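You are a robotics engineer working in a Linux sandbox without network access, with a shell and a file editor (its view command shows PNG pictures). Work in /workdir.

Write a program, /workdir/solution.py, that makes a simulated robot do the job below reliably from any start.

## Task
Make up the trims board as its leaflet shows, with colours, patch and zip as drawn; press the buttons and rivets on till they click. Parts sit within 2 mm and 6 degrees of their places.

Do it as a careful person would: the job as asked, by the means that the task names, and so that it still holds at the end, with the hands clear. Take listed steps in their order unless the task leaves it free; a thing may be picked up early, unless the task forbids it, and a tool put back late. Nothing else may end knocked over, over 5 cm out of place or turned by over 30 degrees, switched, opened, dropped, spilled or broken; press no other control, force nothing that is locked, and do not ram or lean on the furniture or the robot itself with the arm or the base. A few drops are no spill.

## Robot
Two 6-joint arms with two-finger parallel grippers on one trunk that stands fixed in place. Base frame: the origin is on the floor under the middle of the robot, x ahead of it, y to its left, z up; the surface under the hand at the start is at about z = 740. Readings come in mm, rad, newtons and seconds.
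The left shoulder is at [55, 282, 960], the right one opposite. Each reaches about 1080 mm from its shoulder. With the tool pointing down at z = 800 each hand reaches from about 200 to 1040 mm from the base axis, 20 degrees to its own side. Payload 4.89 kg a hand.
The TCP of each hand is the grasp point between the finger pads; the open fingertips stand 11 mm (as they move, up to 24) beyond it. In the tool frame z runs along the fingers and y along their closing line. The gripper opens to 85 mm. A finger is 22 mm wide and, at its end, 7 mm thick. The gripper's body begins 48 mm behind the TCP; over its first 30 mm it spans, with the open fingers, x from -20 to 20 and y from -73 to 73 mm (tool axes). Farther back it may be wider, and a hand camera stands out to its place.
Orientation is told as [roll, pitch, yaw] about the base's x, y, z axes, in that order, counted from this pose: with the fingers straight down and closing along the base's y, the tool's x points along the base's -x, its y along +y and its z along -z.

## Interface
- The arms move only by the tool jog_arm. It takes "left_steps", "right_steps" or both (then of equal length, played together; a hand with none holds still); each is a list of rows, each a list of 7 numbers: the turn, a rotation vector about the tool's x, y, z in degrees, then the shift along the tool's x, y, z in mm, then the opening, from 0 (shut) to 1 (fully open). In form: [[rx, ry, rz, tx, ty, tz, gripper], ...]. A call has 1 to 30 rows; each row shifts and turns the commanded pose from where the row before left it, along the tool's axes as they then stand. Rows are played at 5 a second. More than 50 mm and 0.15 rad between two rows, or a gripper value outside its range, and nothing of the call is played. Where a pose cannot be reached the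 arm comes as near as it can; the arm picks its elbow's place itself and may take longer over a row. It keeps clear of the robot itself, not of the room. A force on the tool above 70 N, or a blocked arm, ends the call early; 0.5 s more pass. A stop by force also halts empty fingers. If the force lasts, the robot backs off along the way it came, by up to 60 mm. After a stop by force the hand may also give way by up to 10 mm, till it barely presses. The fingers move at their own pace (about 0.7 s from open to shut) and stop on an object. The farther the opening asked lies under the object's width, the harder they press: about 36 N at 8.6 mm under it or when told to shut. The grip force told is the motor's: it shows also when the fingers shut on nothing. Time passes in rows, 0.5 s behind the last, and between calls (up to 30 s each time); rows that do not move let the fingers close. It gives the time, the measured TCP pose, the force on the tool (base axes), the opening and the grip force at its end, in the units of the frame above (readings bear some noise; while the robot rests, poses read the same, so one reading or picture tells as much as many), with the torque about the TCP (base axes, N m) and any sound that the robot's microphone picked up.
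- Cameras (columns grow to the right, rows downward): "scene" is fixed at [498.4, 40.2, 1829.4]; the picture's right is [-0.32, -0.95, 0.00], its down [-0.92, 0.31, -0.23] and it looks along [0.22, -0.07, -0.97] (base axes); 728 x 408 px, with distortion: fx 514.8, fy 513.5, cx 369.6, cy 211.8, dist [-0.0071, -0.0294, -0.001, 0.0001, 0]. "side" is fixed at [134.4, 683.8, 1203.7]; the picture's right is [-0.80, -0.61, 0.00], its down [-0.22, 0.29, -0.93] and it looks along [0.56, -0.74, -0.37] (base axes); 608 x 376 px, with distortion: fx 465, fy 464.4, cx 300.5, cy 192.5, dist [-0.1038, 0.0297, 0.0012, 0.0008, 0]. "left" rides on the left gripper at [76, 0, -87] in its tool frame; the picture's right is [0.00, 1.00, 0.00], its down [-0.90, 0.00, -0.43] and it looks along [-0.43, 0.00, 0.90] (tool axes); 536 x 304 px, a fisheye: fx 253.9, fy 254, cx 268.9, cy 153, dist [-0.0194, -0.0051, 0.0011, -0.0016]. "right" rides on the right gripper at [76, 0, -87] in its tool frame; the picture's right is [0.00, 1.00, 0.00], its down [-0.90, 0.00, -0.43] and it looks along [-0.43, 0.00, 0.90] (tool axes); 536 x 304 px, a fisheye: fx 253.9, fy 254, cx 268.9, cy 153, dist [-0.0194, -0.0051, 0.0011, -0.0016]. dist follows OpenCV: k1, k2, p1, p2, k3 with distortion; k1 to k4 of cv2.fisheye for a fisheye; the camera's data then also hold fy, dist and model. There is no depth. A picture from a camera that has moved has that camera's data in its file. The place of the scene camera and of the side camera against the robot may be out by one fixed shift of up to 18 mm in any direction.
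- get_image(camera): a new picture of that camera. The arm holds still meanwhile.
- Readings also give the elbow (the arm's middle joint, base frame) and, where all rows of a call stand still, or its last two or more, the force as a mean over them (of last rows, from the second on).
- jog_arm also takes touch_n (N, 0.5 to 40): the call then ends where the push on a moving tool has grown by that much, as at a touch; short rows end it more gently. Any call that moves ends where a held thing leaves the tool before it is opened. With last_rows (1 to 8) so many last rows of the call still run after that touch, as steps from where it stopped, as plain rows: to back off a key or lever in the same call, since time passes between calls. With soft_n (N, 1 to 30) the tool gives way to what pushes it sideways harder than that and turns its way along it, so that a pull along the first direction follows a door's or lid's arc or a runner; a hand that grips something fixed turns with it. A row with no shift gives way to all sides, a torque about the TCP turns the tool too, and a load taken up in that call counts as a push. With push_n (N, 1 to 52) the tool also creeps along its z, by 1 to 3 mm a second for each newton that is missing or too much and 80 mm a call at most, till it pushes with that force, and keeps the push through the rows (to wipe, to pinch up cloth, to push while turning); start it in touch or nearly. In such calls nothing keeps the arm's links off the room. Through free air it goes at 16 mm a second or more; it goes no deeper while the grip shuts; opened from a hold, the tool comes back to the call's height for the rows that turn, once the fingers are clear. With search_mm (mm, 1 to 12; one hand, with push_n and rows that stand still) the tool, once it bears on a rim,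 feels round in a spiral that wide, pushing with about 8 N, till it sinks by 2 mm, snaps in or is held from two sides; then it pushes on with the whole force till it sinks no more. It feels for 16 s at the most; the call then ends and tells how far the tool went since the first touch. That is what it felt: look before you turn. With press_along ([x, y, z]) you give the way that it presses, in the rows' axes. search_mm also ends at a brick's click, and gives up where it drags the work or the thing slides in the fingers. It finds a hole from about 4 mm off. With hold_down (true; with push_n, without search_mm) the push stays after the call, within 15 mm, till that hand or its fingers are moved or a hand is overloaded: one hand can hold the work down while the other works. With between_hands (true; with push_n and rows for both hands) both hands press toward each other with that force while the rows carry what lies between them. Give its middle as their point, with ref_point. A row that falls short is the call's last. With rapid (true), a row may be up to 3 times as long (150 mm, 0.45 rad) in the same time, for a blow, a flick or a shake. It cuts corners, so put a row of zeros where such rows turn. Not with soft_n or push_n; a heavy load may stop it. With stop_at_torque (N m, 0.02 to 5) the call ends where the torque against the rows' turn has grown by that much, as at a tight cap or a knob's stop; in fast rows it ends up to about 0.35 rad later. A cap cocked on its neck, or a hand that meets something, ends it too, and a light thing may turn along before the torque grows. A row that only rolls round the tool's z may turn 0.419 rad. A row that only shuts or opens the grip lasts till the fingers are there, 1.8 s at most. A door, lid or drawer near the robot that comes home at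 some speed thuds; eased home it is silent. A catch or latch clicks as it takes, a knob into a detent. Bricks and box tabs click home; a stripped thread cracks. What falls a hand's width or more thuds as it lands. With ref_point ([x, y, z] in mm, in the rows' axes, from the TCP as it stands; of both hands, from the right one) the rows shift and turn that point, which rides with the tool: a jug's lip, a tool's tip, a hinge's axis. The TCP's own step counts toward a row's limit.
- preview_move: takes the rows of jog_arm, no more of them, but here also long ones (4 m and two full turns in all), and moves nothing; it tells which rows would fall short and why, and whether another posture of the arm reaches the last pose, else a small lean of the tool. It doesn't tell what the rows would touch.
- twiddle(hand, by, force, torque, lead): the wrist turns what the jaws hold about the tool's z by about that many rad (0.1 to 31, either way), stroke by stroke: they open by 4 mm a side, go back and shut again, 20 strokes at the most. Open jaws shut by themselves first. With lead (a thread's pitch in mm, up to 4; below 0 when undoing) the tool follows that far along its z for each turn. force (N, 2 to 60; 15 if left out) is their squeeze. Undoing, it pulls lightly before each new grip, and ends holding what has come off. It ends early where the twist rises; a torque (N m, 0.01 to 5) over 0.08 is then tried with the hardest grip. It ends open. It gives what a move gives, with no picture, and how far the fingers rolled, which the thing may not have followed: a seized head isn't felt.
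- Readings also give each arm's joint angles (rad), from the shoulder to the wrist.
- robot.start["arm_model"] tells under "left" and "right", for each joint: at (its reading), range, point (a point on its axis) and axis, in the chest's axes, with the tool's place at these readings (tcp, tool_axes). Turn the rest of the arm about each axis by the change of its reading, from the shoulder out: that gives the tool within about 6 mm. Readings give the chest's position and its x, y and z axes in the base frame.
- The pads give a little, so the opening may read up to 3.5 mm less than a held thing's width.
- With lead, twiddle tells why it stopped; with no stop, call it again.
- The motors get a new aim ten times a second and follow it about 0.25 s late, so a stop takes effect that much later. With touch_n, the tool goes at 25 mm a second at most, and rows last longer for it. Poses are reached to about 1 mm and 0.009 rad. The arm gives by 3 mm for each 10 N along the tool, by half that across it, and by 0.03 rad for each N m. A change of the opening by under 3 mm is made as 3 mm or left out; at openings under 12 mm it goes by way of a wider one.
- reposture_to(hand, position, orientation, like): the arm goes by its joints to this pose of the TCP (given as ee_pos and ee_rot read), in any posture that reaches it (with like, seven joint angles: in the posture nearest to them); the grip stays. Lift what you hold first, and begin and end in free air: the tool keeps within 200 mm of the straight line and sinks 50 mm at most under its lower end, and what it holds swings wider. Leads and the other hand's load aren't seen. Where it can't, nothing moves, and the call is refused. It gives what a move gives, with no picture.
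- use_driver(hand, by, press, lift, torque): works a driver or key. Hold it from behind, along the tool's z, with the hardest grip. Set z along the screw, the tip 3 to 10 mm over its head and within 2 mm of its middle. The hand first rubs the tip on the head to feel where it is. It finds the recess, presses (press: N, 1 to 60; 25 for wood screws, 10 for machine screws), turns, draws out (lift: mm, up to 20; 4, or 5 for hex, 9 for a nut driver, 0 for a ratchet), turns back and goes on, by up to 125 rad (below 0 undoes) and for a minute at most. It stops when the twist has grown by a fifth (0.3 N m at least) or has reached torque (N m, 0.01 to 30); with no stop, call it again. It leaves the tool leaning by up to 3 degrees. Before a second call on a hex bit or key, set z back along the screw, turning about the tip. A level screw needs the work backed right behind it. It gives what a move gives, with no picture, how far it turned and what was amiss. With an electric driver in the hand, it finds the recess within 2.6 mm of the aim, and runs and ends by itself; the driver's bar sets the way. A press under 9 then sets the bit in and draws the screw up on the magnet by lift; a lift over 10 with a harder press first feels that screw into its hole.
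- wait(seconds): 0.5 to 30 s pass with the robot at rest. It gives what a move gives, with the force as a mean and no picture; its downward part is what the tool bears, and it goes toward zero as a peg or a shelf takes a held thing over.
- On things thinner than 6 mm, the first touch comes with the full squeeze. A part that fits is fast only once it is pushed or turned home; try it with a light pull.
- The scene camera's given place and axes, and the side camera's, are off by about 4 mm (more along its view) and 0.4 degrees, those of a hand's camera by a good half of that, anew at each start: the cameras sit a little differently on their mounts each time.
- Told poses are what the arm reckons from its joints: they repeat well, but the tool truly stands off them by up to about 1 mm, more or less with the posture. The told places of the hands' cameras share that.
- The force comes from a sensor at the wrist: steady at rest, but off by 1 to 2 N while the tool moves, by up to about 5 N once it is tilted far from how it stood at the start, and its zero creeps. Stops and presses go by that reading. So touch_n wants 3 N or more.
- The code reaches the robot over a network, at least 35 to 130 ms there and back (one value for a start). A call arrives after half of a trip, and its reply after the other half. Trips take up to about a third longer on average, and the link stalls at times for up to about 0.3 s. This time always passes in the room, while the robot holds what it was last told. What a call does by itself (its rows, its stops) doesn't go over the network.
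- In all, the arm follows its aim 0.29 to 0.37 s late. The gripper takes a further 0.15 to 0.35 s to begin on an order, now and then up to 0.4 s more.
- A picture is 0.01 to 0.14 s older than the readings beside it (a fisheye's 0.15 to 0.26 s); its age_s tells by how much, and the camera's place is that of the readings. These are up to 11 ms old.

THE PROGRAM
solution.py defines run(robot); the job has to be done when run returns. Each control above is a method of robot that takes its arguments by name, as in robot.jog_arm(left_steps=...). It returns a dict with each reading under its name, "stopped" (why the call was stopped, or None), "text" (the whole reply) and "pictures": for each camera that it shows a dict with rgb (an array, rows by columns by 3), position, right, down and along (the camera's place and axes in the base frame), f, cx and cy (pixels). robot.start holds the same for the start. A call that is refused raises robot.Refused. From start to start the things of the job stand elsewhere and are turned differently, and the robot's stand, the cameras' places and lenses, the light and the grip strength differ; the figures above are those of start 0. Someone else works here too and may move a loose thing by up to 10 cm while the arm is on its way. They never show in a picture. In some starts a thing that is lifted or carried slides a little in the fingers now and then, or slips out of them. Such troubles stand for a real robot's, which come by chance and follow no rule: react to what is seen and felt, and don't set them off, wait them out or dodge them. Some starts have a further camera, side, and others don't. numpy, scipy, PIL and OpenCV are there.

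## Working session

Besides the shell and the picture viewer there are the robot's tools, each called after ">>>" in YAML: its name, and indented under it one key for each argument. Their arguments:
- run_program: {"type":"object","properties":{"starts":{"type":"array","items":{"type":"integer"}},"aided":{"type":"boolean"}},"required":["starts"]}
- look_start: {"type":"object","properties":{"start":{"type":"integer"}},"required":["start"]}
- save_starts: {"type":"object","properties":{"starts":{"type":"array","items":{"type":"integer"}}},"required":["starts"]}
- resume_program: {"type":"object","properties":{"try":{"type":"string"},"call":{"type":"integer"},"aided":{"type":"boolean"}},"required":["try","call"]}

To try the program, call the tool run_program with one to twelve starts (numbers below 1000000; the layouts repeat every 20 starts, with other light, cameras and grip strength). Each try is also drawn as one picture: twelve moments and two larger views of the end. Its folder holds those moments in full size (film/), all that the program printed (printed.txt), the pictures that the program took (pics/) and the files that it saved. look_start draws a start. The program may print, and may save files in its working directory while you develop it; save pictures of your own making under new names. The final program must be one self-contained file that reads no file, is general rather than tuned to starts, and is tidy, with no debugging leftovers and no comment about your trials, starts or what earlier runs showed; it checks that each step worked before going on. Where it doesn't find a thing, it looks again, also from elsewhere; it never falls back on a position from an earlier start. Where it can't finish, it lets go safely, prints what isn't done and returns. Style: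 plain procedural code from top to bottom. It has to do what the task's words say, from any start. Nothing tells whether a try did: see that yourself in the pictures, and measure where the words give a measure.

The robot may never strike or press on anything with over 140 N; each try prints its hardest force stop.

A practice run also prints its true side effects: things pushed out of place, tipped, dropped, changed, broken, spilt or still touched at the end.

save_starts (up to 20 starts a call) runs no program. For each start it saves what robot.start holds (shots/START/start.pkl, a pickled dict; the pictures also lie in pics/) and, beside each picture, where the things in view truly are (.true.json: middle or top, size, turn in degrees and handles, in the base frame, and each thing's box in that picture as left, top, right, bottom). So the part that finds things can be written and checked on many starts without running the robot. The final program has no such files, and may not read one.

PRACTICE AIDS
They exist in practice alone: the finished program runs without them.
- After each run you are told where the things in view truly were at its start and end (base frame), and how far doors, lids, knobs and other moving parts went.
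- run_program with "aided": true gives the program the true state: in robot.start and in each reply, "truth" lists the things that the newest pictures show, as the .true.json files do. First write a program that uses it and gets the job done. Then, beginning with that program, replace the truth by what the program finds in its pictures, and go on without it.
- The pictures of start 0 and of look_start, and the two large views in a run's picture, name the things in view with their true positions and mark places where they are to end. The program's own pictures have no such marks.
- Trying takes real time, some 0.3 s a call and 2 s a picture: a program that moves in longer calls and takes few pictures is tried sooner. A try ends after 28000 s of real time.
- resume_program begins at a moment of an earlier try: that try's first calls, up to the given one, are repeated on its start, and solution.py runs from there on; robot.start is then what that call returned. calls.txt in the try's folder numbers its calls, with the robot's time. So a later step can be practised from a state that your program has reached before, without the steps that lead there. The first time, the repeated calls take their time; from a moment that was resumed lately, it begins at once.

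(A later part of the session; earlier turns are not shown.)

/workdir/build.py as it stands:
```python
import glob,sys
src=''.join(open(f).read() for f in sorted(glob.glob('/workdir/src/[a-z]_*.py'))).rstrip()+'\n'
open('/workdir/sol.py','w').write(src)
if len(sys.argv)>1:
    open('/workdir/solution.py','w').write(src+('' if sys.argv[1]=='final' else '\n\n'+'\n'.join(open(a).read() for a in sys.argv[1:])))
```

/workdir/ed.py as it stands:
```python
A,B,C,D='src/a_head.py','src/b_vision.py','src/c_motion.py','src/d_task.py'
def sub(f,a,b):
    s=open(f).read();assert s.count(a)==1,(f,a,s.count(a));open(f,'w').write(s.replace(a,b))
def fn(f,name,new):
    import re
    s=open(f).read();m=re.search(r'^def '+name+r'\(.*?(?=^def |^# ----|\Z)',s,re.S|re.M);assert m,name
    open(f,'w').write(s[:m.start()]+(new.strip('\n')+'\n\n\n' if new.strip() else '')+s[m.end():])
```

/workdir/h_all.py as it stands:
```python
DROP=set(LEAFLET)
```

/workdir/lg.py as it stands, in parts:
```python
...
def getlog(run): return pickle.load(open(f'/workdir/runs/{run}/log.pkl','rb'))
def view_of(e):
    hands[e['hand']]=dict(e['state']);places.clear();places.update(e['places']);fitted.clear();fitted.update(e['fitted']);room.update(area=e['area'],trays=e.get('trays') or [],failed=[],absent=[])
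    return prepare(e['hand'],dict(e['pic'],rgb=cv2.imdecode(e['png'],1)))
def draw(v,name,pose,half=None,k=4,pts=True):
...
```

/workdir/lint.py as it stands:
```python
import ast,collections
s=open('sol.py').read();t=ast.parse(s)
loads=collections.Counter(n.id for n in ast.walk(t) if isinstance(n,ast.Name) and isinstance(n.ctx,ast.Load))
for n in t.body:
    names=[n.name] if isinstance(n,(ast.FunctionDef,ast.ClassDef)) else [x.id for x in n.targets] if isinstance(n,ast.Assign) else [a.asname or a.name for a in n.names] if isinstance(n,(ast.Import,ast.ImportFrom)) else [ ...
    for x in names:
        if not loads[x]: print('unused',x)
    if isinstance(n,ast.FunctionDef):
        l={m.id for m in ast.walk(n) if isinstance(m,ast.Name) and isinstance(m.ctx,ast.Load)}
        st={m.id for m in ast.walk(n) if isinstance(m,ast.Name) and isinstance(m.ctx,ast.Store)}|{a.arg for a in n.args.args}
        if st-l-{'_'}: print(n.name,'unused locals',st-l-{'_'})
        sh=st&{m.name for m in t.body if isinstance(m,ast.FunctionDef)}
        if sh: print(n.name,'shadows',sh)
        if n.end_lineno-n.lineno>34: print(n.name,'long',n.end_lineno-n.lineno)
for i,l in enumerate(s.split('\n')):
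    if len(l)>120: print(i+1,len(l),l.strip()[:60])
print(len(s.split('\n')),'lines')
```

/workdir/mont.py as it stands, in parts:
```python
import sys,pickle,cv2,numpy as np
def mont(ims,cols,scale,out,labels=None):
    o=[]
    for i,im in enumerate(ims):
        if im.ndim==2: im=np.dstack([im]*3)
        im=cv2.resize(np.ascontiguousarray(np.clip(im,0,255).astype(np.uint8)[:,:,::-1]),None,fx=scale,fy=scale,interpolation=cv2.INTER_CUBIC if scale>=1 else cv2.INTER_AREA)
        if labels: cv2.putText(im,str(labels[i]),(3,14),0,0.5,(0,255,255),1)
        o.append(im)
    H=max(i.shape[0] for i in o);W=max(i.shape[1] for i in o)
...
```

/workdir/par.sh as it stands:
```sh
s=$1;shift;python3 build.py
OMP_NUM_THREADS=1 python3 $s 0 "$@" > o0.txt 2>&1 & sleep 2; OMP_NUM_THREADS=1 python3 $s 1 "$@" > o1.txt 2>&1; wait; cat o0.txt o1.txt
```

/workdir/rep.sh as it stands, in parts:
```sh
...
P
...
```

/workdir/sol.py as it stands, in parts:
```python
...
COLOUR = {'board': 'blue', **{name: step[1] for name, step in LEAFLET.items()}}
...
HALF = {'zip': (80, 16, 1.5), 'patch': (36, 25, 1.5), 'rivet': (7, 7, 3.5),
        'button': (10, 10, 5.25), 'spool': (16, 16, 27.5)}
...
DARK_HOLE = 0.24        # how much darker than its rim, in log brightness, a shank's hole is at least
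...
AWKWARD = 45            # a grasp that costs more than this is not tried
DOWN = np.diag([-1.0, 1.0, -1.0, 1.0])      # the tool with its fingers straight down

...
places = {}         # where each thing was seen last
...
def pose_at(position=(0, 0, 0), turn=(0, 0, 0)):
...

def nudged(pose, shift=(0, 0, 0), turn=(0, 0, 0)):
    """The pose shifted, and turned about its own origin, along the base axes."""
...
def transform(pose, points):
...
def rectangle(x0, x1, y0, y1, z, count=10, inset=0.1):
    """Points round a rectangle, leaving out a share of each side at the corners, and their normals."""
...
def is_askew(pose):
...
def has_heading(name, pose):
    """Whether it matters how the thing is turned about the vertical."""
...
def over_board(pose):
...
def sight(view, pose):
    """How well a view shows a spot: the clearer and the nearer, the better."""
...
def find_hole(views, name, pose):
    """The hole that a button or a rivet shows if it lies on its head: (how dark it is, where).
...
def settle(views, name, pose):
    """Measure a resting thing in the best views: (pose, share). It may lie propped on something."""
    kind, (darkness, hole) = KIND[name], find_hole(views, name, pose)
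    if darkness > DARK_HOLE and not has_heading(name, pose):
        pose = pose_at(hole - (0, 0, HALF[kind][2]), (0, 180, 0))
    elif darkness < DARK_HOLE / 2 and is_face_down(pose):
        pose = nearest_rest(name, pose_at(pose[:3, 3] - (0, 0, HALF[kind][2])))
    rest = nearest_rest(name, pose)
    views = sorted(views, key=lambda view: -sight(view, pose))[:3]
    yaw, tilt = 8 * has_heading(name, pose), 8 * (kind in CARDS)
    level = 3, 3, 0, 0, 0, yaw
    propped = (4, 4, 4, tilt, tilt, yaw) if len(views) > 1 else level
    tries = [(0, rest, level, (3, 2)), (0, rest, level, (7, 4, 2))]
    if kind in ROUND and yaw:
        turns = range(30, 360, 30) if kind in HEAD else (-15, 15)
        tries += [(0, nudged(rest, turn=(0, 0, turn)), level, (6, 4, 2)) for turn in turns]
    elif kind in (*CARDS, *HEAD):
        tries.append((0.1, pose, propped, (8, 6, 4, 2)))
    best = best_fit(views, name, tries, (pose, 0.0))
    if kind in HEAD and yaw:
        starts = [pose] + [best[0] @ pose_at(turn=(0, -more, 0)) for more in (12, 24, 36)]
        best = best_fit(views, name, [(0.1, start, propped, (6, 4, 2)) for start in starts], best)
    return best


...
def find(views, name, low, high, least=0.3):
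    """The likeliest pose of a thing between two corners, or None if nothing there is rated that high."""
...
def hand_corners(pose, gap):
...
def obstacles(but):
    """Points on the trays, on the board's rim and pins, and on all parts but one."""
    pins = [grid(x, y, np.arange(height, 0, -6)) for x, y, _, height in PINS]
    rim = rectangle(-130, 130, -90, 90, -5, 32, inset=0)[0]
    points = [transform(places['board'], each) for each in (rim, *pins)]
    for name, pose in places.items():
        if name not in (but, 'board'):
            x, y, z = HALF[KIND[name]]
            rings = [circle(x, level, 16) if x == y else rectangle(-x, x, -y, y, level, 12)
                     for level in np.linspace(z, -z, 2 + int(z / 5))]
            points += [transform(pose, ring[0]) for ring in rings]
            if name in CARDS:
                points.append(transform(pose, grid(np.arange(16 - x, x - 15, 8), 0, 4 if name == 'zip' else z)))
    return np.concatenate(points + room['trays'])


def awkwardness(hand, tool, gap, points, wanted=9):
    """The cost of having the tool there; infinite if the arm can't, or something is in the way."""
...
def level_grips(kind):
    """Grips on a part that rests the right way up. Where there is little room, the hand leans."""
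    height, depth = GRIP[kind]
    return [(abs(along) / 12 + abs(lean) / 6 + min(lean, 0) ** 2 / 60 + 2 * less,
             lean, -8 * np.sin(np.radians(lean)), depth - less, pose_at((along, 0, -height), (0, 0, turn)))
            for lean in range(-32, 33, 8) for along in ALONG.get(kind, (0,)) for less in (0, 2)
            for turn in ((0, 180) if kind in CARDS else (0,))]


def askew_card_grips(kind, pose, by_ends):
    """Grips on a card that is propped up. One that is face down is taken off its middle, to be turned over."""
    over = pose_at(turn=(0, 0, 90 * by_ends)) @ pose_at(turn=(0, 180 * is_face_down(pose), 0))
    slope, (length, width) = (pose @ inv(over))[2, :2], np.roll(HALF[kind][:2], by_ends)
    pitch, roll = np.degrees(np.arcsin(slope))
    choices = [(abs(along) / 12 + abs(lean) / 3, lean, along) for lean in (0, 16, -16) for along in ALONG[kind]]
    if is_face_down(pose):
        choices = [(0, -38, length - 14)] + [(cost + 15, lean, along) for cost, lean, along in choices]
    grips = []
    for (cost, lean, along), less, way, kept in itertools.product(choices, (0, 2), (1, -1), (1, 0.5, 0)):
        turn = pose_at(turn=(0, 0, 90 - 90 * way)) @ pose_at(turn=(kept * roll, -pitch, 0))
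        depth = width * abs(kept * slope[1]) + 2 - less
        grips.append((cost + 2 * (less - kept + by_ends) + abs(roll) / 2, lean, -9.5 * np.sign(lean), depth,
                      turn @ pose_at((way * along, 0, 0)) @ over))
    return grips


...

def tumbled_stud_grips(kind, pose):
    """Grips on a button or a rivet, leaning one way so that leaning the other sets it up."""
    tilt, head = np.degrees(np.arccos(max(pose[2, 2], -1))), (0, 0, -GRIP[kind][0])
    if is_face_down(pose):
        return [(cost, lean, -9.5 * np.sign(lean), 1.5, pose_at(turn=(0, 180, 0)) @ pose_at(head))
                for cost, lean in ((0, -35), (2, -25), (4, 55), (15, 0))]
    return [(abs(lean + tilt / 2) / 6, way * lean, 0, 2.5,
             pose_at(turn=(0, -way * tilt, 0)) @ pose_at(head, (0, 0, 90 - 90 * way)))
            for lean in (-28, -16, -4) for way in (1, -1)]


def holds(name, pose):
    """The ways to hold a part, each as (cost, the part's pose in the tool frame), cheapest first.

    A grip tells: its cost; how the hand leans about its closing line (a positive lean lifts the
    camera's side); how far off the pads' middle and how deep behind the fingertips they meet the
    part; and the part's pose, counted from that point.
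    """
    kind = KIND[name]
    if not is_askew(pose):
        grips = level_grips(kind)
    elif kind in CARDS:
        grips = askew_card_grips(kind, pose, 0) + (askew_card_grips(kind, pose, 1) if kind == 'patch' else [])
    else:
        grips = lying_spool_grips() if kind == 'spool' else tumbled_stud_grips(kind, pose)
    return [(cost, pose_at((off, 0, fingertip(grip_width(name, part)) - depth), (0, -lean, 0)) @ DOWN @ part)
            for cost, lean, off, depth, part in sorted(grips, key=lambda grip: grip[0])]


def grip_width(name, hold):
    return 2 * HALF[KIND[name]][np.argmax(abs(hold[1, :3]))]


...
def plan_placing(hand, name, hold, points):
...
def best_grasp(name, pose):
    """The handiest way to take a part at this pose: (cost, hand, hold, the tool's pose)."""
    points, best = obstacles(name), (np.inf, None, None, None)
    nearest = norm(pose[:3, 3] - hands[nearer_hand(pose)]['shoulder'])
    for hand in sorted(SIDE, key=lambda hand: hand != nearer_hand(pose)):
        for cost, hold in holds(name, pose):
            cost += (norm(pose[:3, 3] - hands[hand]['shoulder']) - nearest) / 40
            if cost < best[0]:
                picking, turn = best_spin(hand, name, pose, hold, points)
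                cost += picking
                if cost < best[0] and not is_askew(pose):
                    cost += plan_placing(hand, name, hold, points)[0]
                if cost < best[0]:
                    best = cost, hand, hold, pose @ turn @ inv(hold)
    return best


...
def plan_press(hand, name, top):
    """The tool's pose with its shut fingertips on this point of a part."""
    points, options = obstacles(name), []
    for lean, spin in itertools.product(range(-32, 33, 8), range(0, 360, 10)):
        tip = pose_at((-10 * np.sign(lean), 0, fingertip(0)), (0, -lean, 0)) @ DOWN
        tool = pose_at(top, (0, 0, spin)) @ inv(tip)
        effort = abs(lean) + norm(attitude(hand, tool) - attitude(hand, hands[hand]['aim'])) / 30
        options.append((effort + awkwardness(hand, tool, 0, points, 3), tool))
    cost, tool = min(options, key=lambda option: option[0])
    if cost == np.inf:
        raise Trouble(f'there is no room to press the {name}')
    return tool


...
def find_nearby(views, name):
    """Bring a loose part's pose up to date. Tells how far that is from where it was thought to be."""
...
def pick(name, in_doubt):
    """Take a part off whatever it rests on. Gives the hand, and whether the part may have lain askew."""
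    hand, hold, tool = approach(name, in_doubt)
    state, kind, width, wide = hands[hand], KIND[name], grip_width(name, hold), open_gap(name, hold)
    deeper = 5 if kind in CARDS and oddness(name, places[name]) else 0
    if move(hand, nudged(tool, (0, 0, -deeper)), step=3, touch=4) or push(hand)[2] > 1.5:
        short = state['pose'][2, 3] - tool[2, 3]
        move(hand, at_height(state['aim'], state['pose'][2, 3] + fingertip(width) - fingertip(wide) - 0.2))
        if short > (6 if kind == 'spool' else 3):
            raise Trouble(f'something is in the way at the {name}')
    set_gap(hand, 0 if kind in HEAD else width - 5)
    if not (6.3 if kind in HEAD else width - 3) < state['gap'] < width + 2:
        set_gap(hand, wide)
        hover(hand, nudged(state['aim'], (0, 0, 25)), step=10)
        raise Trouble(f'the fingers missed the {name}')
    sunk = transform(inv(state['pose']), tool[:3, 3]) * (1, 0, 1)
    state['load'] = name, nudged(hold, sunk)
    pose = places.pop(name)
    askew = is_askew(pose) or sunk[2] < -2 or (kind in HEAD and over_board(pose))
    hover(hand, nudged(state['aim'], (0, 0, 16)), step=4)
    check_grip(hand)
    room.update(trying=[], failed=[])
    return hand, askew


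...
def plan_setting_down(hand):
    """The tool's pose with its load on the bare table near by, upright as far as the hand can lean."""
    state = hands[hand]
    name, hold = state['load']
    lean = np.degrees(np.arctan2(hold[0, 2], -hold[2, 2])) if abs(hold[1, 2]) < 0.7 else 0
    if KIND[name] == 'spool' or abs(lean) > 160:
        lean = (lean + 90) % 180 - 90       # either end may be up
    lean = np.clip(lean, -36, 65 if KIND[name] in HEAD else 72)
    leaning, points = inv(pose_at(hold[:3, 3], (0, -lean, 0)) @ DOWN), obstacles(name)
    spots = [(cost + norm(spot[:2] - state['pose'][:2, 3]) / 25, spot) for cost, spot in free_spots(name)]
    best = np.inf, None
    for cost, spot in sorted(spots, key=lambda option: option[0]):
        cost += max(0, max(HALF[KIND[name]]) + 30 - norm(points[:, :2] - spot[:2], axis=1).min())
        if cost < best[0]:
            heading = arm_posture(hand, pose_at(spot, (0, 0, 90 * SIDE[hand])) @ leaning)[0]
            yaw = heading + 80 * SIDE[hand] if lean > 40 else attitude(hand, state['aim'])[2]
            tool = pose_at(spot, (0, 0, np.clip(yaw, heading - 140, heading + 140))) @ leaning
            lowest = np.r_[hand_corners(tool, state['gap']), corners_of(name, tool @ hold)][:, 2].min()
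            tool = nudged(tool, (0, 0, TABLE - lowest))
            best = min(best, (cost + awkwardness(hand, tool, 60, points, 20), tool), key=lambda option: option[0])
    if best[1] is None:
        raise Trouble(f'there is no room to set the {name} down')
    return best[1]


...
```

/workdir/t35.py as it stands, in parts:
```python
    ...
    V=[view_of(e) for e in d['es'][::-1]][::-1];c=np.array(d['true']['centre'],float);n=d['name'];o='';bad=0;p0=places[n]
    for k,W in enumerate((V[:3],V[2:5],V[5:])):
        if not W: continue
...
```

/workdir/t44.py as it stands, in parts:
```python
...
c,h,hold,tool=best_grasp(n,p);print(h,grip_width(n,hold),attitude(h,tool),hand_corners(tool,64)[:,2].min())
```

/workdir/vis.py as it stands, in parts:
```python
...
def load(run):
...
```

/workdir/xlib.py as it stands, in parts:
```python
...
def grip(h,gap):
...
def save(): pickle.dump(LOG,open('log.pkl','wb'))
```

```bash
cd /workdir && cat > e51.py <<'E'
from ed import *
sub(C,"""        grips = askew_card_grips(kind, pose, 0) + (askew_card_grips(kind, pose, 1) if kind == 'patch' else [])
""","""        grips = askew_card_grips(kind, pose, by_ends=False)
""")
sub(C,"""tumbled_stud_grips(kind, pose)
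    return""","""tumbled_stud_grips(kind, pose)
    if kind == 'patch' and (is_askew(pose) or over_board(pose)):
        grips += askew_card_grips(kind, pose, by_ends=True)
    return""")
sub(C,"if cost < best[0] and not is_askew(pose):","if cost < best[0] and is_straight(pose, hold):")
sub(C,"""def grip_width(""",'''def is_straight(pose, hold):
    """Whether a part that is taken so can go onto the board without a second grip."""
    return not is_askew(pose) and abs(hold[1, 1]) > 0.7


def grip_width(''')
sub(D,"askew = is_askew(pose) or","askew = not is_straight(pose, hold) or")
sub(C,"np.roll(HALF[kind][:2], by_ends)","np.roll(HALF[kind][:2], int(by_ends))")
E
python3 e51.py; python3 t44.py; python3 lint.py; (timeout 500 bash par.sh t33.py | cut -c1-160)
```

```text
46 1.3 right 72 [-13.82  -0.    11.38] [ 0.   -0.   -4.67] 0.0s
57 1.4 right 72 [-13.86  -0.01  11.45] [ 0.   -0.   -4.39] 0.0s
98 1.2 right 72 [-14.   -0.   13.7] [ 0.    0.   -4.97] 0.0s
139 1.2 right 72 [-14.   -0.   13.7] [ 0.    0.   -1.92] 0.0s
[ 996.14 -449.31  755.3 ] [ 0.03 -1.    0.  ] [1008.  340.] 24.019845737760853
[ 995.89 -449.21  755.3 ] [ 0.02 -1.    0.  ] [1008.  340.] 22.060836047958425
[ 990.09 -449.32  755.3 ] [ 0.04 -1.    0.  ] [1008.  340.] 26.14418909207883
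[ 995.95 -449.18  755.3 ] [ 0.02 -1.    0.  ] [1008.  340.] 22.0133127068299
right 55.0 [  0.25 -12.     1.2 ] 749.1079052103827
measure long 35
unused run
1580 lines
026 114 522 black 150 762.0  | [-0.8 -0.5 -2.8] 0 h0.08 | [-0.9 -0.6 -2.8] 0 h0.13
026 114 686 black 150 762.0  | [-1.3 -2.9 -1.1] 49 h0.30 | [-1.9 -1.5 -2.8] 0 h0.24
026 114 478 black 180 764.0  | [-1.9 -2.3 -4.8] 0 h0.23 | [-1.4 -2.5  0.7] 180 h0.52
022 rt1 41 copper 61 754.0  | [-0.6 -2.3 -0.3] 0 h0.11 | [-0.5 -0.8 -0.3] 61 h0.07
027 117 81 copper 61 746.0  | [-0.9 -0.6 -2.5] 0 h0.11 | [-0.9 -0.6 -2.5] 0 h0.08
022 t16 138 silver 152 763.0  | [-2.1 -1.5 -2.1] 49 h0.23 | [-2.2 -1.6 -2.1] 49 h0.48
026 114 642 black 150 762.0  | [-1.6 -1.1 -2.8] 0 h0.14 | [-1.8 -1.1 -2.8] 0 h0.16
026 114 422 black 180 759.0  | [8.6 2.6 0.2] 180 h0.63 | [8.8 2.6 0.2] 180 h0.67
026 114 569 black 180 764.0  | [-0.4 -2.4  0.1] 180 h0.56 | [-0.4 -2.3 -0. ] 180 h0.60
022 t16 116 silver 148 764.0  | [ 1.3 -1.9 -3.1] 49 h0.57 | [ 1.2 -2.1 -3.1] 49 h0.65
022 t16 124 silver 155 763.0  | [ 1.8 -1.5 -2.1] 49 h0.78 | [ 1.8  0.9 -2.1] 49 h0.90
```

```bash
cd /workdir && sed -i 's/(V\[:3\],V\[2:5\],V\[5:\])/(V[:3],V[2:5],V[:3]+V[5:])/' t35.py; (timeout 570 bash par.sh t35.py | cut -c1-160) ; python3 build.py harness.py h_all.py h_drop2.py
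```

```text
214 43 copper 180 751.0  | [-0.2  1.2  0.5] 180 h0.25 r0.84 | [-0.1  1.   0.5] 180 h0.26 r0.86 | [-0.2  1.1  0.5] 180 h0.28 r0.82
214 66 copper 180 743.0  | [0.7 0.8 0.5] 180 h0.18 r0.85 | ok | ok
214 219 red 63 756.0  | ok | [ 0.4  0.5 -1.1] 49 h0.18 r0.75 | ok
```

```bash
cd /workdir && cat > t45.py <<'E'
from lg import *
L=getlog('030_start217')
n='black button';c=np.array((872,221,756.5))
V=[view_of(L[i]) for i in range(158,161)];places.pop(n)
p=find(V,n,c[:2]-25,c[:2]+25);print(p[:3,3],p[2,2],find_hole(V,n,p)[0],settle(V,n,p)[1])
D=pickle.load(open('studs.pkl','rb'))+pickle.load(open('studs114.pkl','rb'))+pickle.load(open('studs2.pkl','rb'))
for d in D:
    if not 30<d['true']['tilt']<170: continue
    V=[view_of(e) for e in d['es'][::-1]][::-1][:3];n=d['name']
    try: find_nearby(V,n)
    except Trouble: continue
    p=places[n];print('%s %d>%.0f h%.2f sh%.2f'%(COLOUR[n][:3],d['true']['tilt'],np.degrees(np.arccos(np.clip(p[2,2],-1,1))),find_hole(V,n,p)[0],settle(V,n,p)[1]),end='; ')
E
python3 t45.py
```

```text
[870.84 221.21 756.89] 0.48480962024633717 0.27065004804307913 0.8574468085106384
cop 61>0 h0.11 sh0.77; yel 49>49 h0.10 sh0.97; bla 49>49 h0.03 sh1.00; red 49>49 h0.07 sh0.98; yel 49>49 h0.12 sh0.89; sil 148>49 h0.57 sh0.89; sil 155>49 h0.78 sh0.80; sil 152>49 h0.23 sh0.62; cop 61>61 h0.13 sh0.82; cop 65>61 h0.06 sh0.91; bla 49>49 h0.03 sh0.98; cop 167>180 h0.60 sh0.76; cop 61>0 h0.11 sh0.78; bla 150>0 h0.08 sh0.72; bla 150>0 h0.14 sh0.77; bla 150>49 h0.30 sh0.73; yel 49>49 h0.08 sh0.95; yel 49>49 h0.09 sh0.92; yel 49>49 h0.08 sh0.91; cop 61>61 h0.16 sh0.87; red 63>49 h0.11 sh0.89; 
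```

```bash
cd /workdir && cat > e52.py <<'E'
from ed import *
sub(B,"    if darkness > DARK_HOLE and not has_heading(name, pose):","    if darkness > DARK_HOLE * (1.6 if has_heading(name, pose) else 1):")
E
python3 e52.py; python3 build.py harness.py h_all.py h_drop2.py
```

```text
(no output)
```

>>> run_program:
  starts: [201,209,217,204,210,218]
  aided: true

```text
start 201: the program ran to its end; ended at 1976 s after 999 calls; force stops 0; side effects: none; picture: runs/031_start201/film.png
truly, at the start (base frame, mm): trims board middle [800.0, -133.0, 761.0], turned 152.0 degrees; sample spool middle [899.0, -493.0, 775.0], turned 139.0 degrees; sample spool middle [941.0, -368.0, 775.0], turned 141.0 degrees; sample spool middle [782.0, -450.0, 775.0], turned 46.0 degrees; waist patch middle [831.0, 107.0, 758.0], turned -91.0 degrees; zip card middle [832.0, -412.0, 761.0], turned -88.0 degrees; tack button middle [926.0, 130.0, 761.0], turned -91.0 degrees; tack button middle [928.0, 230.0, 761.0], turned -91.0 degrees; tack button middle [925.0, 80.0, 761.0], turned -91.0 degrees; tack button middle [927.0, 180.0, 761.0], turned -91.0 degrees; patch rivet middle [833.0, 232.0, 759.0], turned -91.0 degrees; patch rivet middle [832.0, 187.0, 759.0], turned -91.0 degrees
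truly, at the end (base frame, mm): trims board middle [799.0, -133.0, 761.0], turned 152.0 degrees; sample spool middle [859.0, -229.0, 781.0], turned 125.0 degrees; sample spool middle [807.0, -202.0, 781.0], turned 128.0 degrees; sample spool middle [757.0, -175.0, 781.0], turned 115.0 degrees; waist patch middle [743.0, -53.0, 755.0], turned 152.0 degrees; zip card middle [835.0, -149.0, 758.0], turned 152.0 degrees; tack button middle [919.0, -131.0, 759.0], turned 3.0 degrees; tack button middle [882.0, -111.0, 759.0], turned 74.0 degrees; tack button middle [845.0, -91.0, 759.0], turned 53.0 degrees; tack button middle [807.0, -72.0, 759.0], turned -152.0 degrees; patch rivet middle [766.0, -65.0, 761.0], turned 21.0 degrees; patch rivet middle [720.0, -40.0, 761.0], turned 92.0 degrees
Looking again: practice.
Looking again: practice.
Looking again: practice.
Looking again: practice.
Looking again: practice.
Looking again: practice.
Looking again: practice.
Looking again: practice.
Looking again: practice.
Looking again: practice.
Looking again: practice.
The trims board is made up.

start 209: the program ran to its end; ended at 2321 s after 1254 calls; force stops 0; side effects: none; picture: runs/031_start209/film.png
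truly, at the start (base frame, mm): trims board middle [693.0, -138.0, 761.0], turned -95.0 degrees; sample spool middle [635.0, -443.0, 755.0], turned 88.0 degrees; sample spool middle [831.0, -362.0, 775.0], turned -93.0 degrees; sample spool middle [689.0, -338.0, 775.0], turned 107.0 degrees; waist patch middle [729.0, 83.0, 758.0], turned -80.0 degrees; zip card middle [732.0, -421.0, 761.0], turned -93.0 degrees; tack button middle [818.0, 125.0, 761.0], turned -80.0 degrees; tack button middle [800.0, 223.0, 761.0], turned -80.0 degrees; tack button middle [827.0, 76.0, 761.0], turned -80.0 degrees; tack button middle [809.0, 174.0, 761.0], turned -80.0 degrees; patch rivet middle [707.0, 206.0, 759.0], turned -80.0 degrees; patch rivet middle [715.0, 162.0, 759.0], turned -80.0 degrees; spool board middle [777.0, -424.0, 750.0], turned -93.0 degrees; trims board leaflet middle [1006.0, -359.0, 873.0], turned -88.0 degrees; button board middle [759.0, 140.0, 749.0], turned -80.0 degrees
truly, at the end (base frame, mm): trims board middle [693.0, -139.0, 761.0], turned -95.0 degrees; sample spool middle [758.0, -47.0, 781.0], turned -135.0 degrees; sample spool middle [753.0, -104.0, 781.0], turned -40.0 degrees; sample spool middle [748.0, -162.0, 781.0], turned 9.0 degrees; waist patch middle [640.0, -221.0, 755.0], turned -95.0 degrees; zip card middle [694.0, -99.0, 758.0], turned -95.0 degrees; tack button middle [644.0, -29.0, 759.0], turned 30.0 degrees; tack button middle [641.0, -71.0, 759.0], turned 135.0 degrees; tack button middle [637.0, -113.0, 759.0], turned 114.0 degrees; tack button middle [633.0, -155.0, 759.0], turned -6.0 degrees; patch rivet middle [643.0, -196.0, 761.0], turned 154.0 degrees; patch rivet middle [638.0, -247.0, 761.0], turned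 155.0 degrees; spool board middle [777.0, -424.0, 750.0], turned -93.0 degrees
Looking again: practice.
Looking again: practice.
Looking again: practice.
Looking again: practice.
Looking again: the right hand lost its part.
Looking again: practice.
Looking again: the left hand lost its part.
Looking again: practice.
Looking again: practice.
Looking again: practice.
Looking again: the right hand lost its part.
Looking again: practice.
Looking again: the right hand lost its part.
Looking again: the right hand lost its part.
Looking again: practice.
Looking again: practice.
The trims board is made up.

start 217: the program ran to its end; ended at 3591 s after 1768 calls; force stops 0; side effects: none; picture: runs/031_start217/film.png
truly, at the start (base frame, mm): trims board middle [803.0, 32.0, 761.0], turned -166.0 degrees; sample spool middle [879.0, -396.0, 755.0], turned 165.0 degrees; sample spool middle [949.0, -112.0, 755.0], turned -4.0 degrees; sample spool middle [898.0, -223.0, 775.0], turned 131.0 degrees; waist patch middle [778.0, 254.0, 758.0], turned -100.0 degrees; zip card middle [799.0, -237.0, 761.0], turned -99.0 degrees; tack button middle [876.0, 263.0, 761.0], turned -100.0 degrees; tack button middle [893.0, 361.0, 761.0], turned -100.0 degrees; tack button middle [868.0, 213.0, 761.0], turned -100.0 degrees; tack button middle [885.0, 312.0, 761.0], turned -100.0 degrees; patch rivet middle [799.0, 377.0, 759.0], turned -100.0 degrees; patch rivet middle [792.0, 332.0, 759.0], turned -100.0 degrees; button board middle [826.0, 296.0, 749.0], turned -100.0 degrees; spool board middle [844.0, -244.0, 750.0], turned -99.0 degrees
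truly, at the end (base frame, mm): trims board middle [804.0, 29.0, 761.0], turned -166.0 degrees; sample spool middle [913.0, -2.0, 781.0], turned -108.0 degrees; sample spool middle [857.0, -16.0, 781.0], turned 26.0 degrees; sample spool middle [800.0, -30.0, 781.0], turned 14.0 degrees; waist patch middle [709.0, 52.0, 755.0], turned -166.0 degrees; zip card middle [842.0, 42.0, 758.0], turned -166.0 degrees; tack button middle [892.0, 111.0, 759.0], turned -101.0 degrees; tack button middle [851.0, 101.0, 759.0], turned -102.0 degrees; tack button middle [810.0, 91.0, 759.0], turned -155.0 degrees; tack button middle [769.0, 80.0, 759.0], turned -120.0 degrees; patch rivet middle [683.0, 45.0, 761.0], turned -23.0 degrees; patch rivet middle [734.0, 58.0, 761.0], turned 43.0 degrees
Looking again: practice.
Looking again: the right hand lost its part.
Looking again: the zip is not where it was.
Looking again: practice.
Looking again: practice.
Looking again: practice.
Looking again: the left hand lost its part.
Looking again: the left hand lost its part.
Looking again: practice.
Looking again: practice.
Looking again: practice.
Looking again: the black button is not where it was.
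Looking again: something is in the way at the black button.
Looking again: something is in the way at the black button.
Looking again: something is in the way at the black button.
Looking again: something is in the way at the black button.
Looking again: the fingers missed the black button.
Looking again: something is in the way at the black button.
Looking again: something is in the way at the black button.
Looking again: practice.
Looking again: the left hand lost its part.
Looking again: something is in the way at the red button.
Looking again: something is in the way at the red button.
Looking again: something is in the way at the red button.
Looking again: something is in the way at the red button.
Looking again: practice.
Looking again: practice.
Looking again: practice.
The trims board is made up.

start 204: the program ran to its end; ended at 2435 s after 1021 calls; force stops 0; side effects: none; picture: runs/031_start204/film.png
truly, at the start (base frame, mm): trims board middle [757.0, 44.0, 761.0], turned 11.0 degrees; sample spool middle [859.0, -335.0, 775.0], turned -160.0 degrees; sample spool middle [781.0, -308.0, 775.0], turned -167.0 degrees; sample spool middle [719.0, -161.0, 775.0], turned 58.0 degrees; waist patch middle [785.0, 229.0, 758.0], turned -86.0 degrees; zip card middle [755.0, -217.0, 761.0], turned -106.0 degrees; tack button middle [878.0, 261.0, 761.0], turned -86.0 degrees; tack button middle [871.0, 360.0, 761.0], turned -86.0 degrees; tack button middle [882.0, 211.0, 761.0], turned -86.0 degrees; tack button middle [875.0, 310.0, 761.0], turned -86.0 degrees; patch rivet middle [776.0, 353.0, 759.0], turned -86.0 degrees; patch rivet middle [780.0, 308.0, 759.0], turned -86.0 degrees; spool board middle [798.0, -230.0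, 750.0], turned -106.0 degrees
truly, at the end (base frame, mm): trims board middle [757.0, 44.0, 761.0], turned 11.0 degrees; sample spool middle [859.0, -335.0, 775.0], turned -160.0 degrees; sample spool middle [781.0, -308.0, 775.0], turned -167.0 degrees; sample spool middle [719.0, -161.0, 775.0], turned 58.0 degrees; waist patch middle [851.0, 16.0, 755.0], turned 11.0 degrees; zip card middle [719.0, 34.0, 758.0], turned 11.0 degrees; tack button middle [665.0, -33.0, 759.0], turned -71.0 degrees; tack button middle [662.0, 339.0, 750.0], turned -163.0 degrees; tack button middle [881.0, 210.0, 761.0], turned -86.0 degrees; tack button middle [874.0, 310.0, 761.0], turned -86.0 degrees; patch rivet middle [877.0, 21.0, 761.0], turned -71.0 degrees; patch rivet middle [826.0, 11.0, 761.0], turned -104.0 degrees
Looking again: practice.
Looking again: practice.
Looking again: practice.
Looking again: the fingers missed the second rivet.
Looking again: practice.
Looking again: practice.
Looking again: something is in the way at the gold button.
Looking again: practice.
Looking again: the silver button is not where it was.
Looking again: the silver button is nowhere to be seen.
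Looking again: the silver button is not where it was.
Looking again: the silver button is nowhere to be seen.
Looking again: the silver button is nowhere to be seen.
Looking again: the silver button is nowhere to be seen.
Looking again: the silver button is nowhere to be seen.
Looking again: the silver button is nowhere to be seen.
Looking again: the silver button is nowhere to be seen.
Looking again: the silver button is nowhere to be seen.
Looking again: the silver button is nowhere to be seen.
Stopped: the silver button could not be put on.
Not done: silver button, black button, red button, yellow spool, white spool, green spool

start 210: the program ran to its end; ended at 2224 s after 1148 calls; force stops 0; side effects: none; picture: runs/031_start210/film.png
truly, at the start (base frame, mm): trims board middle [598.0, 40.0, 761.0], turned -2.0 degrees; sample spool middle [535.0, -265.0, 755.0], turned 95.0 degrees; sample spool middle [708.0, -203.0, 775.0], turned -111.0 degrees; sample spool middle [605.0, -124.0, 755.0], turned 173.0 degrees; waist patch middle [579.0, 246.0, 758.0], turned -91.0 degrees; zip card middle [641.0, -266.0, 761.0], turned -96.0 degrees; tack button middle [674.0, 269.0, 761.0], turned -91.0 degrees; tack button middle [677.0, 369.0, 761.0], turned -91.0 degrees; tack button middle [673.0, 219.0, 761.0], turned -91.0 degrees; tack button middle [675.0, 319.0, 761.0], turned -91.0 degrees; patch rivet middle [582.0, 371.0, 759.0], turned -91.0 degrees; patch rivet middle [581.0, 326.0, 759.0], turned -91.0 degrees; button board middle [620.0, 295.0, 749.0], turned -91.0 degrees; spool board middle [686.0, -271.0, 750.0], turned -96.0 degrees; trims board leaflet middle [911.0, -208.0, 873.0], turned -90.0 degrees; tension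 bar leaflet middle [904.0, 245.0, 873.0], turned -90.0 degrees
truly, at the end (base frame, mm): trims board middle [599.0, 40.0, 761.0], turned -2.0 degrees; sample spool middle [503.0, 101.0, 781.0], turned -168.0 degrees; sample spool middle [561.0, 99.0, 781.0], turned -146.0 degrees; sample spool middle [619.0, 97.0, 781.0], turned 116.0 degrees; waist patch middle [684.0, -7.0, 755.0], turned -2.0 degrees; zip card middle [558.0, 40.0, 758.0], turned -2.0 degrees; tack button middle [492.0, -14.0, 759.0], turned 52.0 degrees; tack button middle [534.0, -16.0, 759.0], turned 4.0 degrees; tack button middle [576.0, -17.0, 759.0], turned 119.0 degrees; tack button middle [618.0, -18.0, 759.0], turned 142.0 degrees; patch rivet middle [710.0, -8.0, 761.0], turned -151.0 degrees; patch rivet middle [658.0, -7.0, 761.0], turned -122.0 degrees; button board middle [620.0, 296.0, 749.0], turned -91.0 degrees; spool board middle [686.0, -271.0, 750.0], turned -96.0 degrees
Looking again: practice.
Looking again: practice.
Looking again: practice.
Looking again: no hand can take the second rivet where it is.
Looking again: something is in the way at the second rivet.
Looking again: something is in the way at the second rivet.
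Looking again: practice.
Looking again: practice.
Looking again: practice.
Looking again: practice.
Looking again: practice.
Looking again: practice.
Looking again: practice.
Looking again: practice.
The trims board is made up.

start 218: the program ran to its end; ended at 496 s after 207 calls; force stops 0; side effects: tr leather is still touched; picture: runs/031_start218/film.png
truly, at the start (base frame, mm): trims board middle [649.0, -64.0, 761.0], turned -99.0 degrees; sample spool middle [591.0, -364.0, 755.0], turned 96.0 degrees; sample spool middle [772.0, -223.0, 755.0], turned -175.0 degrees; sample spool middle [770.0, -460.0, 775.0], turned 76.0 degrees; waist patch middle [625.0, 161.0, 758.0], turned -97.0 degrees; zip card middle [682.0, -370.0, 761.0], turned -87.0 degrees; tack button middle [723.0, 174.0, 761.0], turned -97.0 degrees; tack button middle [735.0, 273.0, 761.0], turned -97.0 degrees; tack button middle [716.0, 124.0, 761.0], turned -97.0 degrees; tack button middle [729.0, 224.0, 761.0], turned -97.0 degrees; patch rivet middle [640.0, 285.0, 759.0], turned -97.0 degrees; patch rivet middle [635.0, 240.0, 759.0], turned -97.0 degrees; button board middle [671.0, 206.0, 749.0], turned -97.0 degrees; spool board middle [726.0, -368.0, 750.0], turned -87.0 degrees; tension bar leaflet middle [954.0, 145.0, 873.0], turned -90.0 degrees; trims board leaflet middle [954.0, -314.0, 873.0], turned -90.0 degrees
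truly, at the end (base frame, mm): trims board middle [649.0, -64.0, 761.0], turned -99.0 degrees; sample spool middle [591.0, -364.0, 755.0], turned 96.0 degrees; sample spool middle [772.0, -223.0, 755.0], turned -175.0 degrees; sample spool middle [770.0, -460.0, 775.0], turned 76.0 degrees; waist patch middle [445.0, 479.0, 1007.0], turned -90.0 degrees; zip card middle [653.0, -24.0, 758.0], turned -98.0 degrees; tack button middle [723.0, 174.0, 761.0], turned -97.0 degrees; tack button middle [735.0, 273.0, 761.0], turned -97.0 degrees; tack button middle [716.0, 124.0, 761.0], turned -97.0 degrees; tack button middle [729.0, 224.0, 761.0], turned -97.0 degrees; patch rivet middle [640.0, 285.0, 759.0], turned -97.0 degrees; patch rivet middle [635.0, 240.0, 759.0], turned -97.0 degrees; spool board middle [726.0, -368.0, 750.0], turned -87.0 degrees; button board middle [671.0, 206.0, 749.0], turned -97.0 degrees
Looking again: practice.
Looking again: the right hand lost its part.
Looking again: practice.
Looking again: there is no room to set the patch down.
Looking again: there is no room to set the patch down.
Looking again: there is no room to set the patch down.
Looking again: there is no room to set the patch down.
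Looking again: there is no room to set the patch down.
Looking again: there is no room to set the patch down.
Looking again: there is no room to set the patch down.
Looking again: there is no room to set the patch down.
Looking again: there is no room to set the patch down.
Looking again: there is no room to set the patch down.
Looking again: there is no room to set the patch down.
Stopped: the patch could not be put on.
While drawing back: there is no room to set the patch down.
Not done: patch, first rivet, second rivet, gold button, silver button, black button, red button, yellow spool, white spool, green spool
```

```bash
cd /workdir && r(){ bash rep.sh $1 | awk -v s="start$2" '/^---/{p=index($0,s)} p' | cut -c1-140; }; r 031 218 | head -12; grep "new place" runs/031_start218/dev.txt; grep approach runs/031_start218/dev.txt | tail -2; echo; r 031 204 | grep silver | head -8; grep "new place" runs/031_start204/dev.txt | tail -2; echo; awk '/== black/{p=1} /== yellow/{p=0} p' runs/031_start217/dev.txt | sed 's/  */ /g' | cut -c1-130 | head -70
```

```text
--- runs/031_start218
 104.1 LET GO <zip>
 186.2 TROUBLE move the right hand lost its part pic 26 <zip>
 194.1 NOT seated zip sh 0.34 pic 29 <zip>
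 386.6 LET GO <patch>
 481.4 gap 71.9 tip z 756.2 F [ 0.9 -0.1 0.2] <patch>
 483.7 TROUBLE set_down there is no room to set the patch down pic 63 <patch>
 483.7 TROUBLE set_down there is no room to set the patch down pic 63 <patch>
 483.7 TROUBLE set_down there is no room to set the patch down pic 63 <patch>
 483.7 TROUBLE set_down there is no room to set the patch down pic 63 <patch>
 483.7 TROUBLE set_down there is no room to set the patch down pic 63 <patch>
 483.7 TROUBLE set_down there is no room to set the patch down pic 63 <patch>
 107.8    new place zip card [680.0, -349.0, 761.0] -88.0 0
 189.8    new place zip card [654.0, -19.0, 767.0] -99.0 0
 308.8    new place zip card [454.0, 0.0, 744.0] -99.0 0
 349.4    new place zip card [653.0, -24.0, 758.0] -98.0 0
 394.5    new place waist patch [598.0, 54.0, 760.0] -89.0 11
 374.8   approach pic 52 left [  0.   0. -97.] true-est [-0.1  0.5 -0.5] z 758.0 tilt 0
 477.0   approach pic 63 left [-0. -0.  1.] true-est [-0.3  0.   0.5] z 760.0 tilt 11

1026.8 LET GO <silver button>
1159.8 TROUBLE find_nearby the silver button is not where it was pic 155 <silver button>
1266.0 survey pic 174 ['silver button MISSING'] <silver button>
1391.4 survey pic 193 ['silver button off 415'] <silver button>
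1431.6 TROUBLE find_nearby the silver button is not where it was pic 196 <silver button>
1527.9 survey pic 215 ['silver button MISSING'] <silver button>
1655.3 survey pic 234 ['silver button MISSING'] <silver button>
1777.5 survey pic 253 ['silver button MISSING'] <silver button>
1034.9    new place tack button [859.0, 330.0, 753.0] 76.0 180
1155.4    new place tack button [662.0, 339.0, 750.0] -163.0 90

1541.6 == black button
1560.5 approach pic 199 left [ 0. -35. 0.] true-est [ 0.5 -0.4 -0.2] z 745.0 tilt 180
1585.5 set down black button [632.2 289.6 745.2]
1592.4 new place tack button [629.0, 299.0, 745.0] -141.0 0
1596.6 nearby moved 10.1 pic 202 true-est [ 0.7 0. -0.2] z 745.0 tilt 0 zz 1.00
1606.0 approach pic 203 left [0. 0. 3.] true-est [ 0.6 -0.2 -0.2] z 745.0 tilt 0
1617.0 LET GO
1619.7 new place tack button [776.0, 125.0, 747.0] -131.0 49
1648.5 survey pic 214 ['black button off 166']
1689.1 TROUBLE find_nearby the black button is not where it was pic 217
1760.7 approach pic 228 left [-27. 5. 79.] true-est [-0.3 -1.1 0.1] z 747.0 tilt 49
1763.9 TROUBLE pick something is in the way at the black button pic 228
1826.5 survey pic 243 ['black button off 4']
1853.3 TROUBLE approach no hand can take the black button where it is pic 247
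1866.0 ['slide_free', 'move'] ['stopped in row 11 (left hand): the force on the tool changed']
1870.4 SLID [776.2 126.1 746.9] [791.4 138.9 746.9]
1874.6 new place tack button [780.0, 126.0, 747.0] -91.0 52
1878.8 nearby moved 16.8 pic 250 true-est [ 0. -0.6 0.1] z 747.0 tilt 52 zz 0.66
1878.8 TROUBLE approach no hand can take the black button where it is pic 250
1890.1 ['slide_free', 'move'] ['stopped in row 10 (left hand): the force on the tool changed']
1894.5 SLID [780. 126.6 746.9] [795.5 139.9 746.9]
1897.3 new place tack button [783.0, 127.0, 747.0] -70.0 49
1901.5 nearby moved 17.6 pic 253 true-est [ 0.5 -1. 0.1] z 747.0 tilt 49 zz 0.66
1915.9 approach pic 254 left [-28. 3. 84.] true-est [ 0.8 -1.2 0.1] z 747.0 tilt 49
1919.1 TROUBLE pick something is in the way at the black button pic 254
1943.7 survey pic 261 ['black button off 3']
1985.6 approach pic 265 left [-28. 1. 87.] true-est [ 0.2 -1. 0.1] z 747.0 tilt 49
1989.0 TROUBLE pick something is in the way at the black button pic 265
2040.3 TROUBLE approach no hand can take the black button where it is pic 275
2051.4 ['slide_free', 'move'] ['stopped in row 10 (left hand): the force on the tool changed']
2055.9 SLID [782.5 128.4 746.9] [797.8 140.9 746.9]
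2058.7 new place tack button [788.0, 128.0, 747.0] -41.0 50
2063.0 nearby moved 15.9 pic 278 true-est [ 0.4 -0.7 0.1] z 747.0 tilt 50 zz 0.66
2063.0 TROUBLE approach no hand can take the black button where it is pic 278
2073.9 ['slide_free', 'move'] ['stopped in row 9 (left hand): the force on the tool changed ']
2078.4 SLID [787.6 128.7 746.9] [803. 141.9 746.9]
2081.2 new place tack button [785.0, 129.0, 747.0] -45.0 49
2085.3 nearby moved 21.7 pic 281 true-est [ 0. -0.8 0.1] z 747.0 tilt 49 zz 0.66
2099.5 approach pic 282 left [-28. -4. -82.] true-est [ 0.2 -0.8 0.1] z 747.0 tilt 49
2102.9 TROUBLE pick something is in the way at the black button pic 282
2136.9 survey pic 293 ['black button off 3']
2197.9 approach pic 297 left [-27. -9. -72.] true-est [-0.2 -0.9 0.1] z 747.0 tilt 49
2203.1 gap 0.0 tip z 750.4 F [-5.3 2.9 9.4]
2205.0 gap 32.0 tip z 750.4 F [-0.1 0.3 -0.2]
2206.9 TROUBLE pick the fingers missed the black button pic 297
2211.9 new place trims board [804.0, 29.0, 761.0] -166.0 0
2211.9 new place tack button [892.0, 111.0, 759.0] -101.0 0
2211.9 new place tack button [851.0, 101.0, 759.0] -102.0 0
2211.9 new place tack button [792.0, 128.0, 747.0] -62.0 49
2259.5 TROUBLE approach no hand can take the black button where it is pic 307
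2270.9 ['slide_free', 'move'] ['stopped in row 11 (left hand): the force on the tool changed']
2275.6 SLID [791.6 129.2 746.9] [799.1 148.4 746.9]
2282.5 nearby moved 24.9 pic 310 true-est [-0.3 -0.4 -0.2] z 745.0 tilt 0 zz 1.00
2298.3 approach pic 311 left [-24. -4. 100.] true-est [ 0.1 -0. -0.2] z 745.0 tilt 0
2301.9 TROUBLE pick something is in the way at the black button pic 311
2369.9 approach pic 322 left [-23. -8. 110.] true-est [ 0. -0.2 -0.2] z 745.0 tilt 0
2373.4 TROUBLE pick something is in the way at the black button pic 322
2465.8 approach pic 337 left [-32. -6. 100.] true-est [ 0.2 -0.3 -0.2] z 745.0 tilt 0
2493.2 new place tack button [810.0, 90.0, 761.0] -155.0 0
2511.9 == red button
2523.4 approach pic 343 left [ 0. 0. -0.] true-est [-0.4 -0.4 -0.2] z 761.0 tilt 0
2534.9 LET GO
2537.6 new place tack button [803.0, 134.0, 747.0] -104.0 49
2577.6 TROUBLE approach no hand can take the red button where it is pic 353
2589.1 ['slide_free', 'move'] ['stopped in row 10 (left hand): the force on the tool changed']
2593.7 SLID [802.1 135. 746.9] [802.3 154.8 746.9]
2596.5 new place tack button [802.0, 142.0, 747.0] -105.0 49
2600.8 nearby moved 12.7 pic 356 true-est [ 1. -0.1 0.1] z 747.0 tilt 49 zz 0.66
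2617.1 approach pic 357 left [-15. -23. -34.] true-est [ 0.9 -0.5 0.1] z 747.0 tilt 49
2621.8 ['set_gap', 'move'] ['stopped in row 2 (left hand): the held thing left the tool; ']
```

```bash
cd /workdir && ls runs/031_start217 | head; grep -n " 229[89]\.\| 230[01]\." runs/031_start217/calls.txt | cut -c1-250; cat > t46.py <<'E'
from lg import *
L=getlog('031_start217')
for e in L[:12]: view_of(e)
n='black button';ims=[]
for i in (228,254,311,322,337):
    V=[view_of(L[j]) for j in range(i-3,i+1)];find_nearby(V,n);p=places[n];t=L[i]['state']['pose']
    tool=nudged(t,(0,0,-25));co=hand_corners(tool,32);b=transform(inv(places['board']),co)
    print(i,transform(inv(places['board']),p[:3,3]),'lowest corners on board',b[np.argsort(b[:,2])[:8:2]].round(1).tolist())
    ims.append(draw(V[-1],n,p,half=120,k=1,pts=False))
from PIL import Image
Image.fromarray(np.hstack(ims)).save('v/a.png')
E
rm -f v/a.png; python3 t46.py
```

```text
calls.txt
dev.txt
film
film.png
log.pkl
pics
printed.txt
solution.py
1099:1099 2298.3 s jog_arm
1100:1100 2301.0 s jog_arm
1101:1101 2301.9 s jog_arm
228 [  2.49 -97.38  -7.1 ] lowest corners on board [[-24.6, -98.8, -11.9], [13.4, -114.1, -11.8], [-17.4, -80.7, -1.6], [20.7, -96.0, -1.5]]
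254 [ -3.48 -98.05  -7.1 ] lowest corners on board [[7.6, -113.8, -11.5], [-22.6, -103.3, -11.5], [-24.7, -81.9, -1.2], [22.5, -98.4, -1.2]]
311 [ -5.03 -99.99  -8.75] lowest corners on board [[-31.3, -105.3, -9.5], [9.6, -108.5, -9.4], [-29.8, -85.3, -0.6], [11.1, -88.4, -0.5]]
322 [  -5.12 -100.12   -8.75] lowest corners on board [[20.3, -104.8, -9.6], [-20.5, -108.6, -9.5], [18.4, -84.8, -0.6], [-22.4, -88.6, -0.6]]
337 [  -5.09 -100.37   -8.75] lowest corners on board [[10.0, -107.3, -9.8], [-21.9, -104.7, -9.8], [-29.4, -85.4, 1.9], [20.4, -89.4, 1.9]]
```

View /workdir/v/a.png

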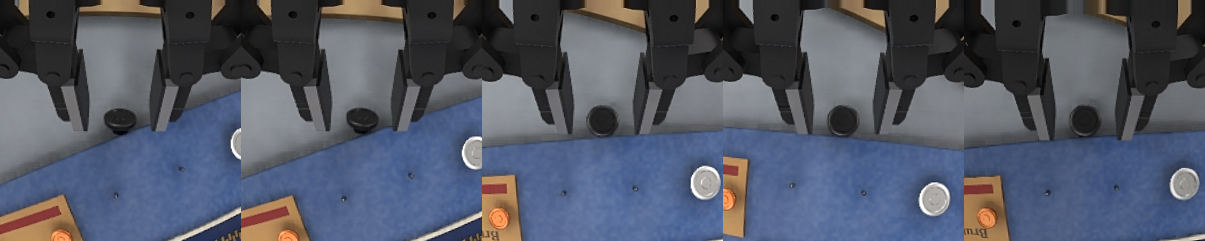

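```bash
cd /workdir && cat > e53.py <<'E'
from ed import *
sub(C,"rectangle(-130, 130, -90, 90, -5, 32, inset=0)[0]","rectangle(-130, 130, -90, 90, -1, 60, inset=0)[0]")
sub(C,"for lean in range(-32, 33, 8) for along","for lean in range(-32, 57, 8) for along")
sub(C,"return not is_askew(pose) and abs(hold[1, 1]) > 0.7","return not is_askew(pose) and min(abs(hold[1, 1]), abs(hold[2, 2])) > 0.8")
sub(C,"""                if cost < best[0] and is_straight(pose, hold):
                    cost += plan_placing(hand, name, hold, points)[0]
""","""                if cost < best[0] and not is_askew(pose):
                    cost += plan_placing(hand, name, hold, points)[0] if is_straight(pose, hold) else SECOND_GRIP
""")
sub(A,"DOWN = np.diag","SECOND_GRIP = 12        # the cost of having to set a part down and take it anew\nDOWN = np.diag")
sub(C,"""way * lean, 0, 2.5,""","""way * lean, way * off, 2.5,""")
sub(C,"for lean in (-28, -16, -4) for way in (1, -1)]","for lean, off in ((-50, 6), (-28, 0), (-16, 0), (-4, 0)) for way in (1, -1) if way * lean > -36]")
sub(C,"itertools.product(range(-32, 33, 8), range(0, 360, 10))","itertools.product(range(-32, 49, 8), range(0, 360, 10))")
sub(D,"            best = min(best, (cost + awkwardness(hand, tool, 60, points, 20), tool), key=lambda option: option[0])",
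"            cost += awkwardness(hand, tool, max(state['gap'], 60), points, 20)\n            best = min(best, (cost, tool), key=lambda option: option[0])")
E
python3 e53.py; cat > t41.py <<'E'
from lg import *
L=getlog('031_start204')
n='silver button';c=np.array((662,339,750.))
ims=[]
for i in list(range(153,175)):
    e=L[i];v=view_of(e);p=pose_at(c)
    if sight(v,p)>300**-2 and len(ims)<5:
        im=draw(v,n,p,half=30,k=4,pts=False);cv2.putText(im,str(i),(3,14),0,.5,(255,255,0));ims.append(im)
from PIL import Image
Image.fromarray(np.hstack(ims)).save('v/a.png')
E
rm -f v/a.png; python3 t41.py; sed -n '/== silver/,/^1159/p' runs/031_start204/dev.txt | cut -c1-120; grep -h "new place \(tack\|patch r\)" runs/02[789]_*/dev.txt runs/03*/dev.txt | awk '{print $4,int(($NF+5)/10)*10}' | sort -k1,1 -k2n | uniq -c | tr '\n' ';'
```

```text
1002.3 == silver button
1016.0   approach pic 137 left [0. 0. 0.] true-est [ 0.4 -0.6 -0.2] z 761.0 tilt 0
1026.8   LET GO
1034.9    new place tack button [859.0, 330.0, 753.0] 76.0 180
1121.4   approach pic 152 left [-19. -16. -50.] true-est [ 0.1 -0.7 -0.2] z 753.0 tilt 180
1148.4   set down silver button [662.5 339.8 745.2]
1155.4    new place tack button [662.0, 339.0, 750.0] -163.0 90
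1159.8 TROUBLE find_nearby the silver button is not where it was pic 155
     96 patch 0;      9 patch 60;      1 patch 80;      1 patch 150;      1 patch 170;     12 patch 180;    145 tack 0;      2 tack 10;     28 tack 50;      3 tack 60;      3 tack 70;      3 tack 90;      1 tack 160;     34 tack 180;
```

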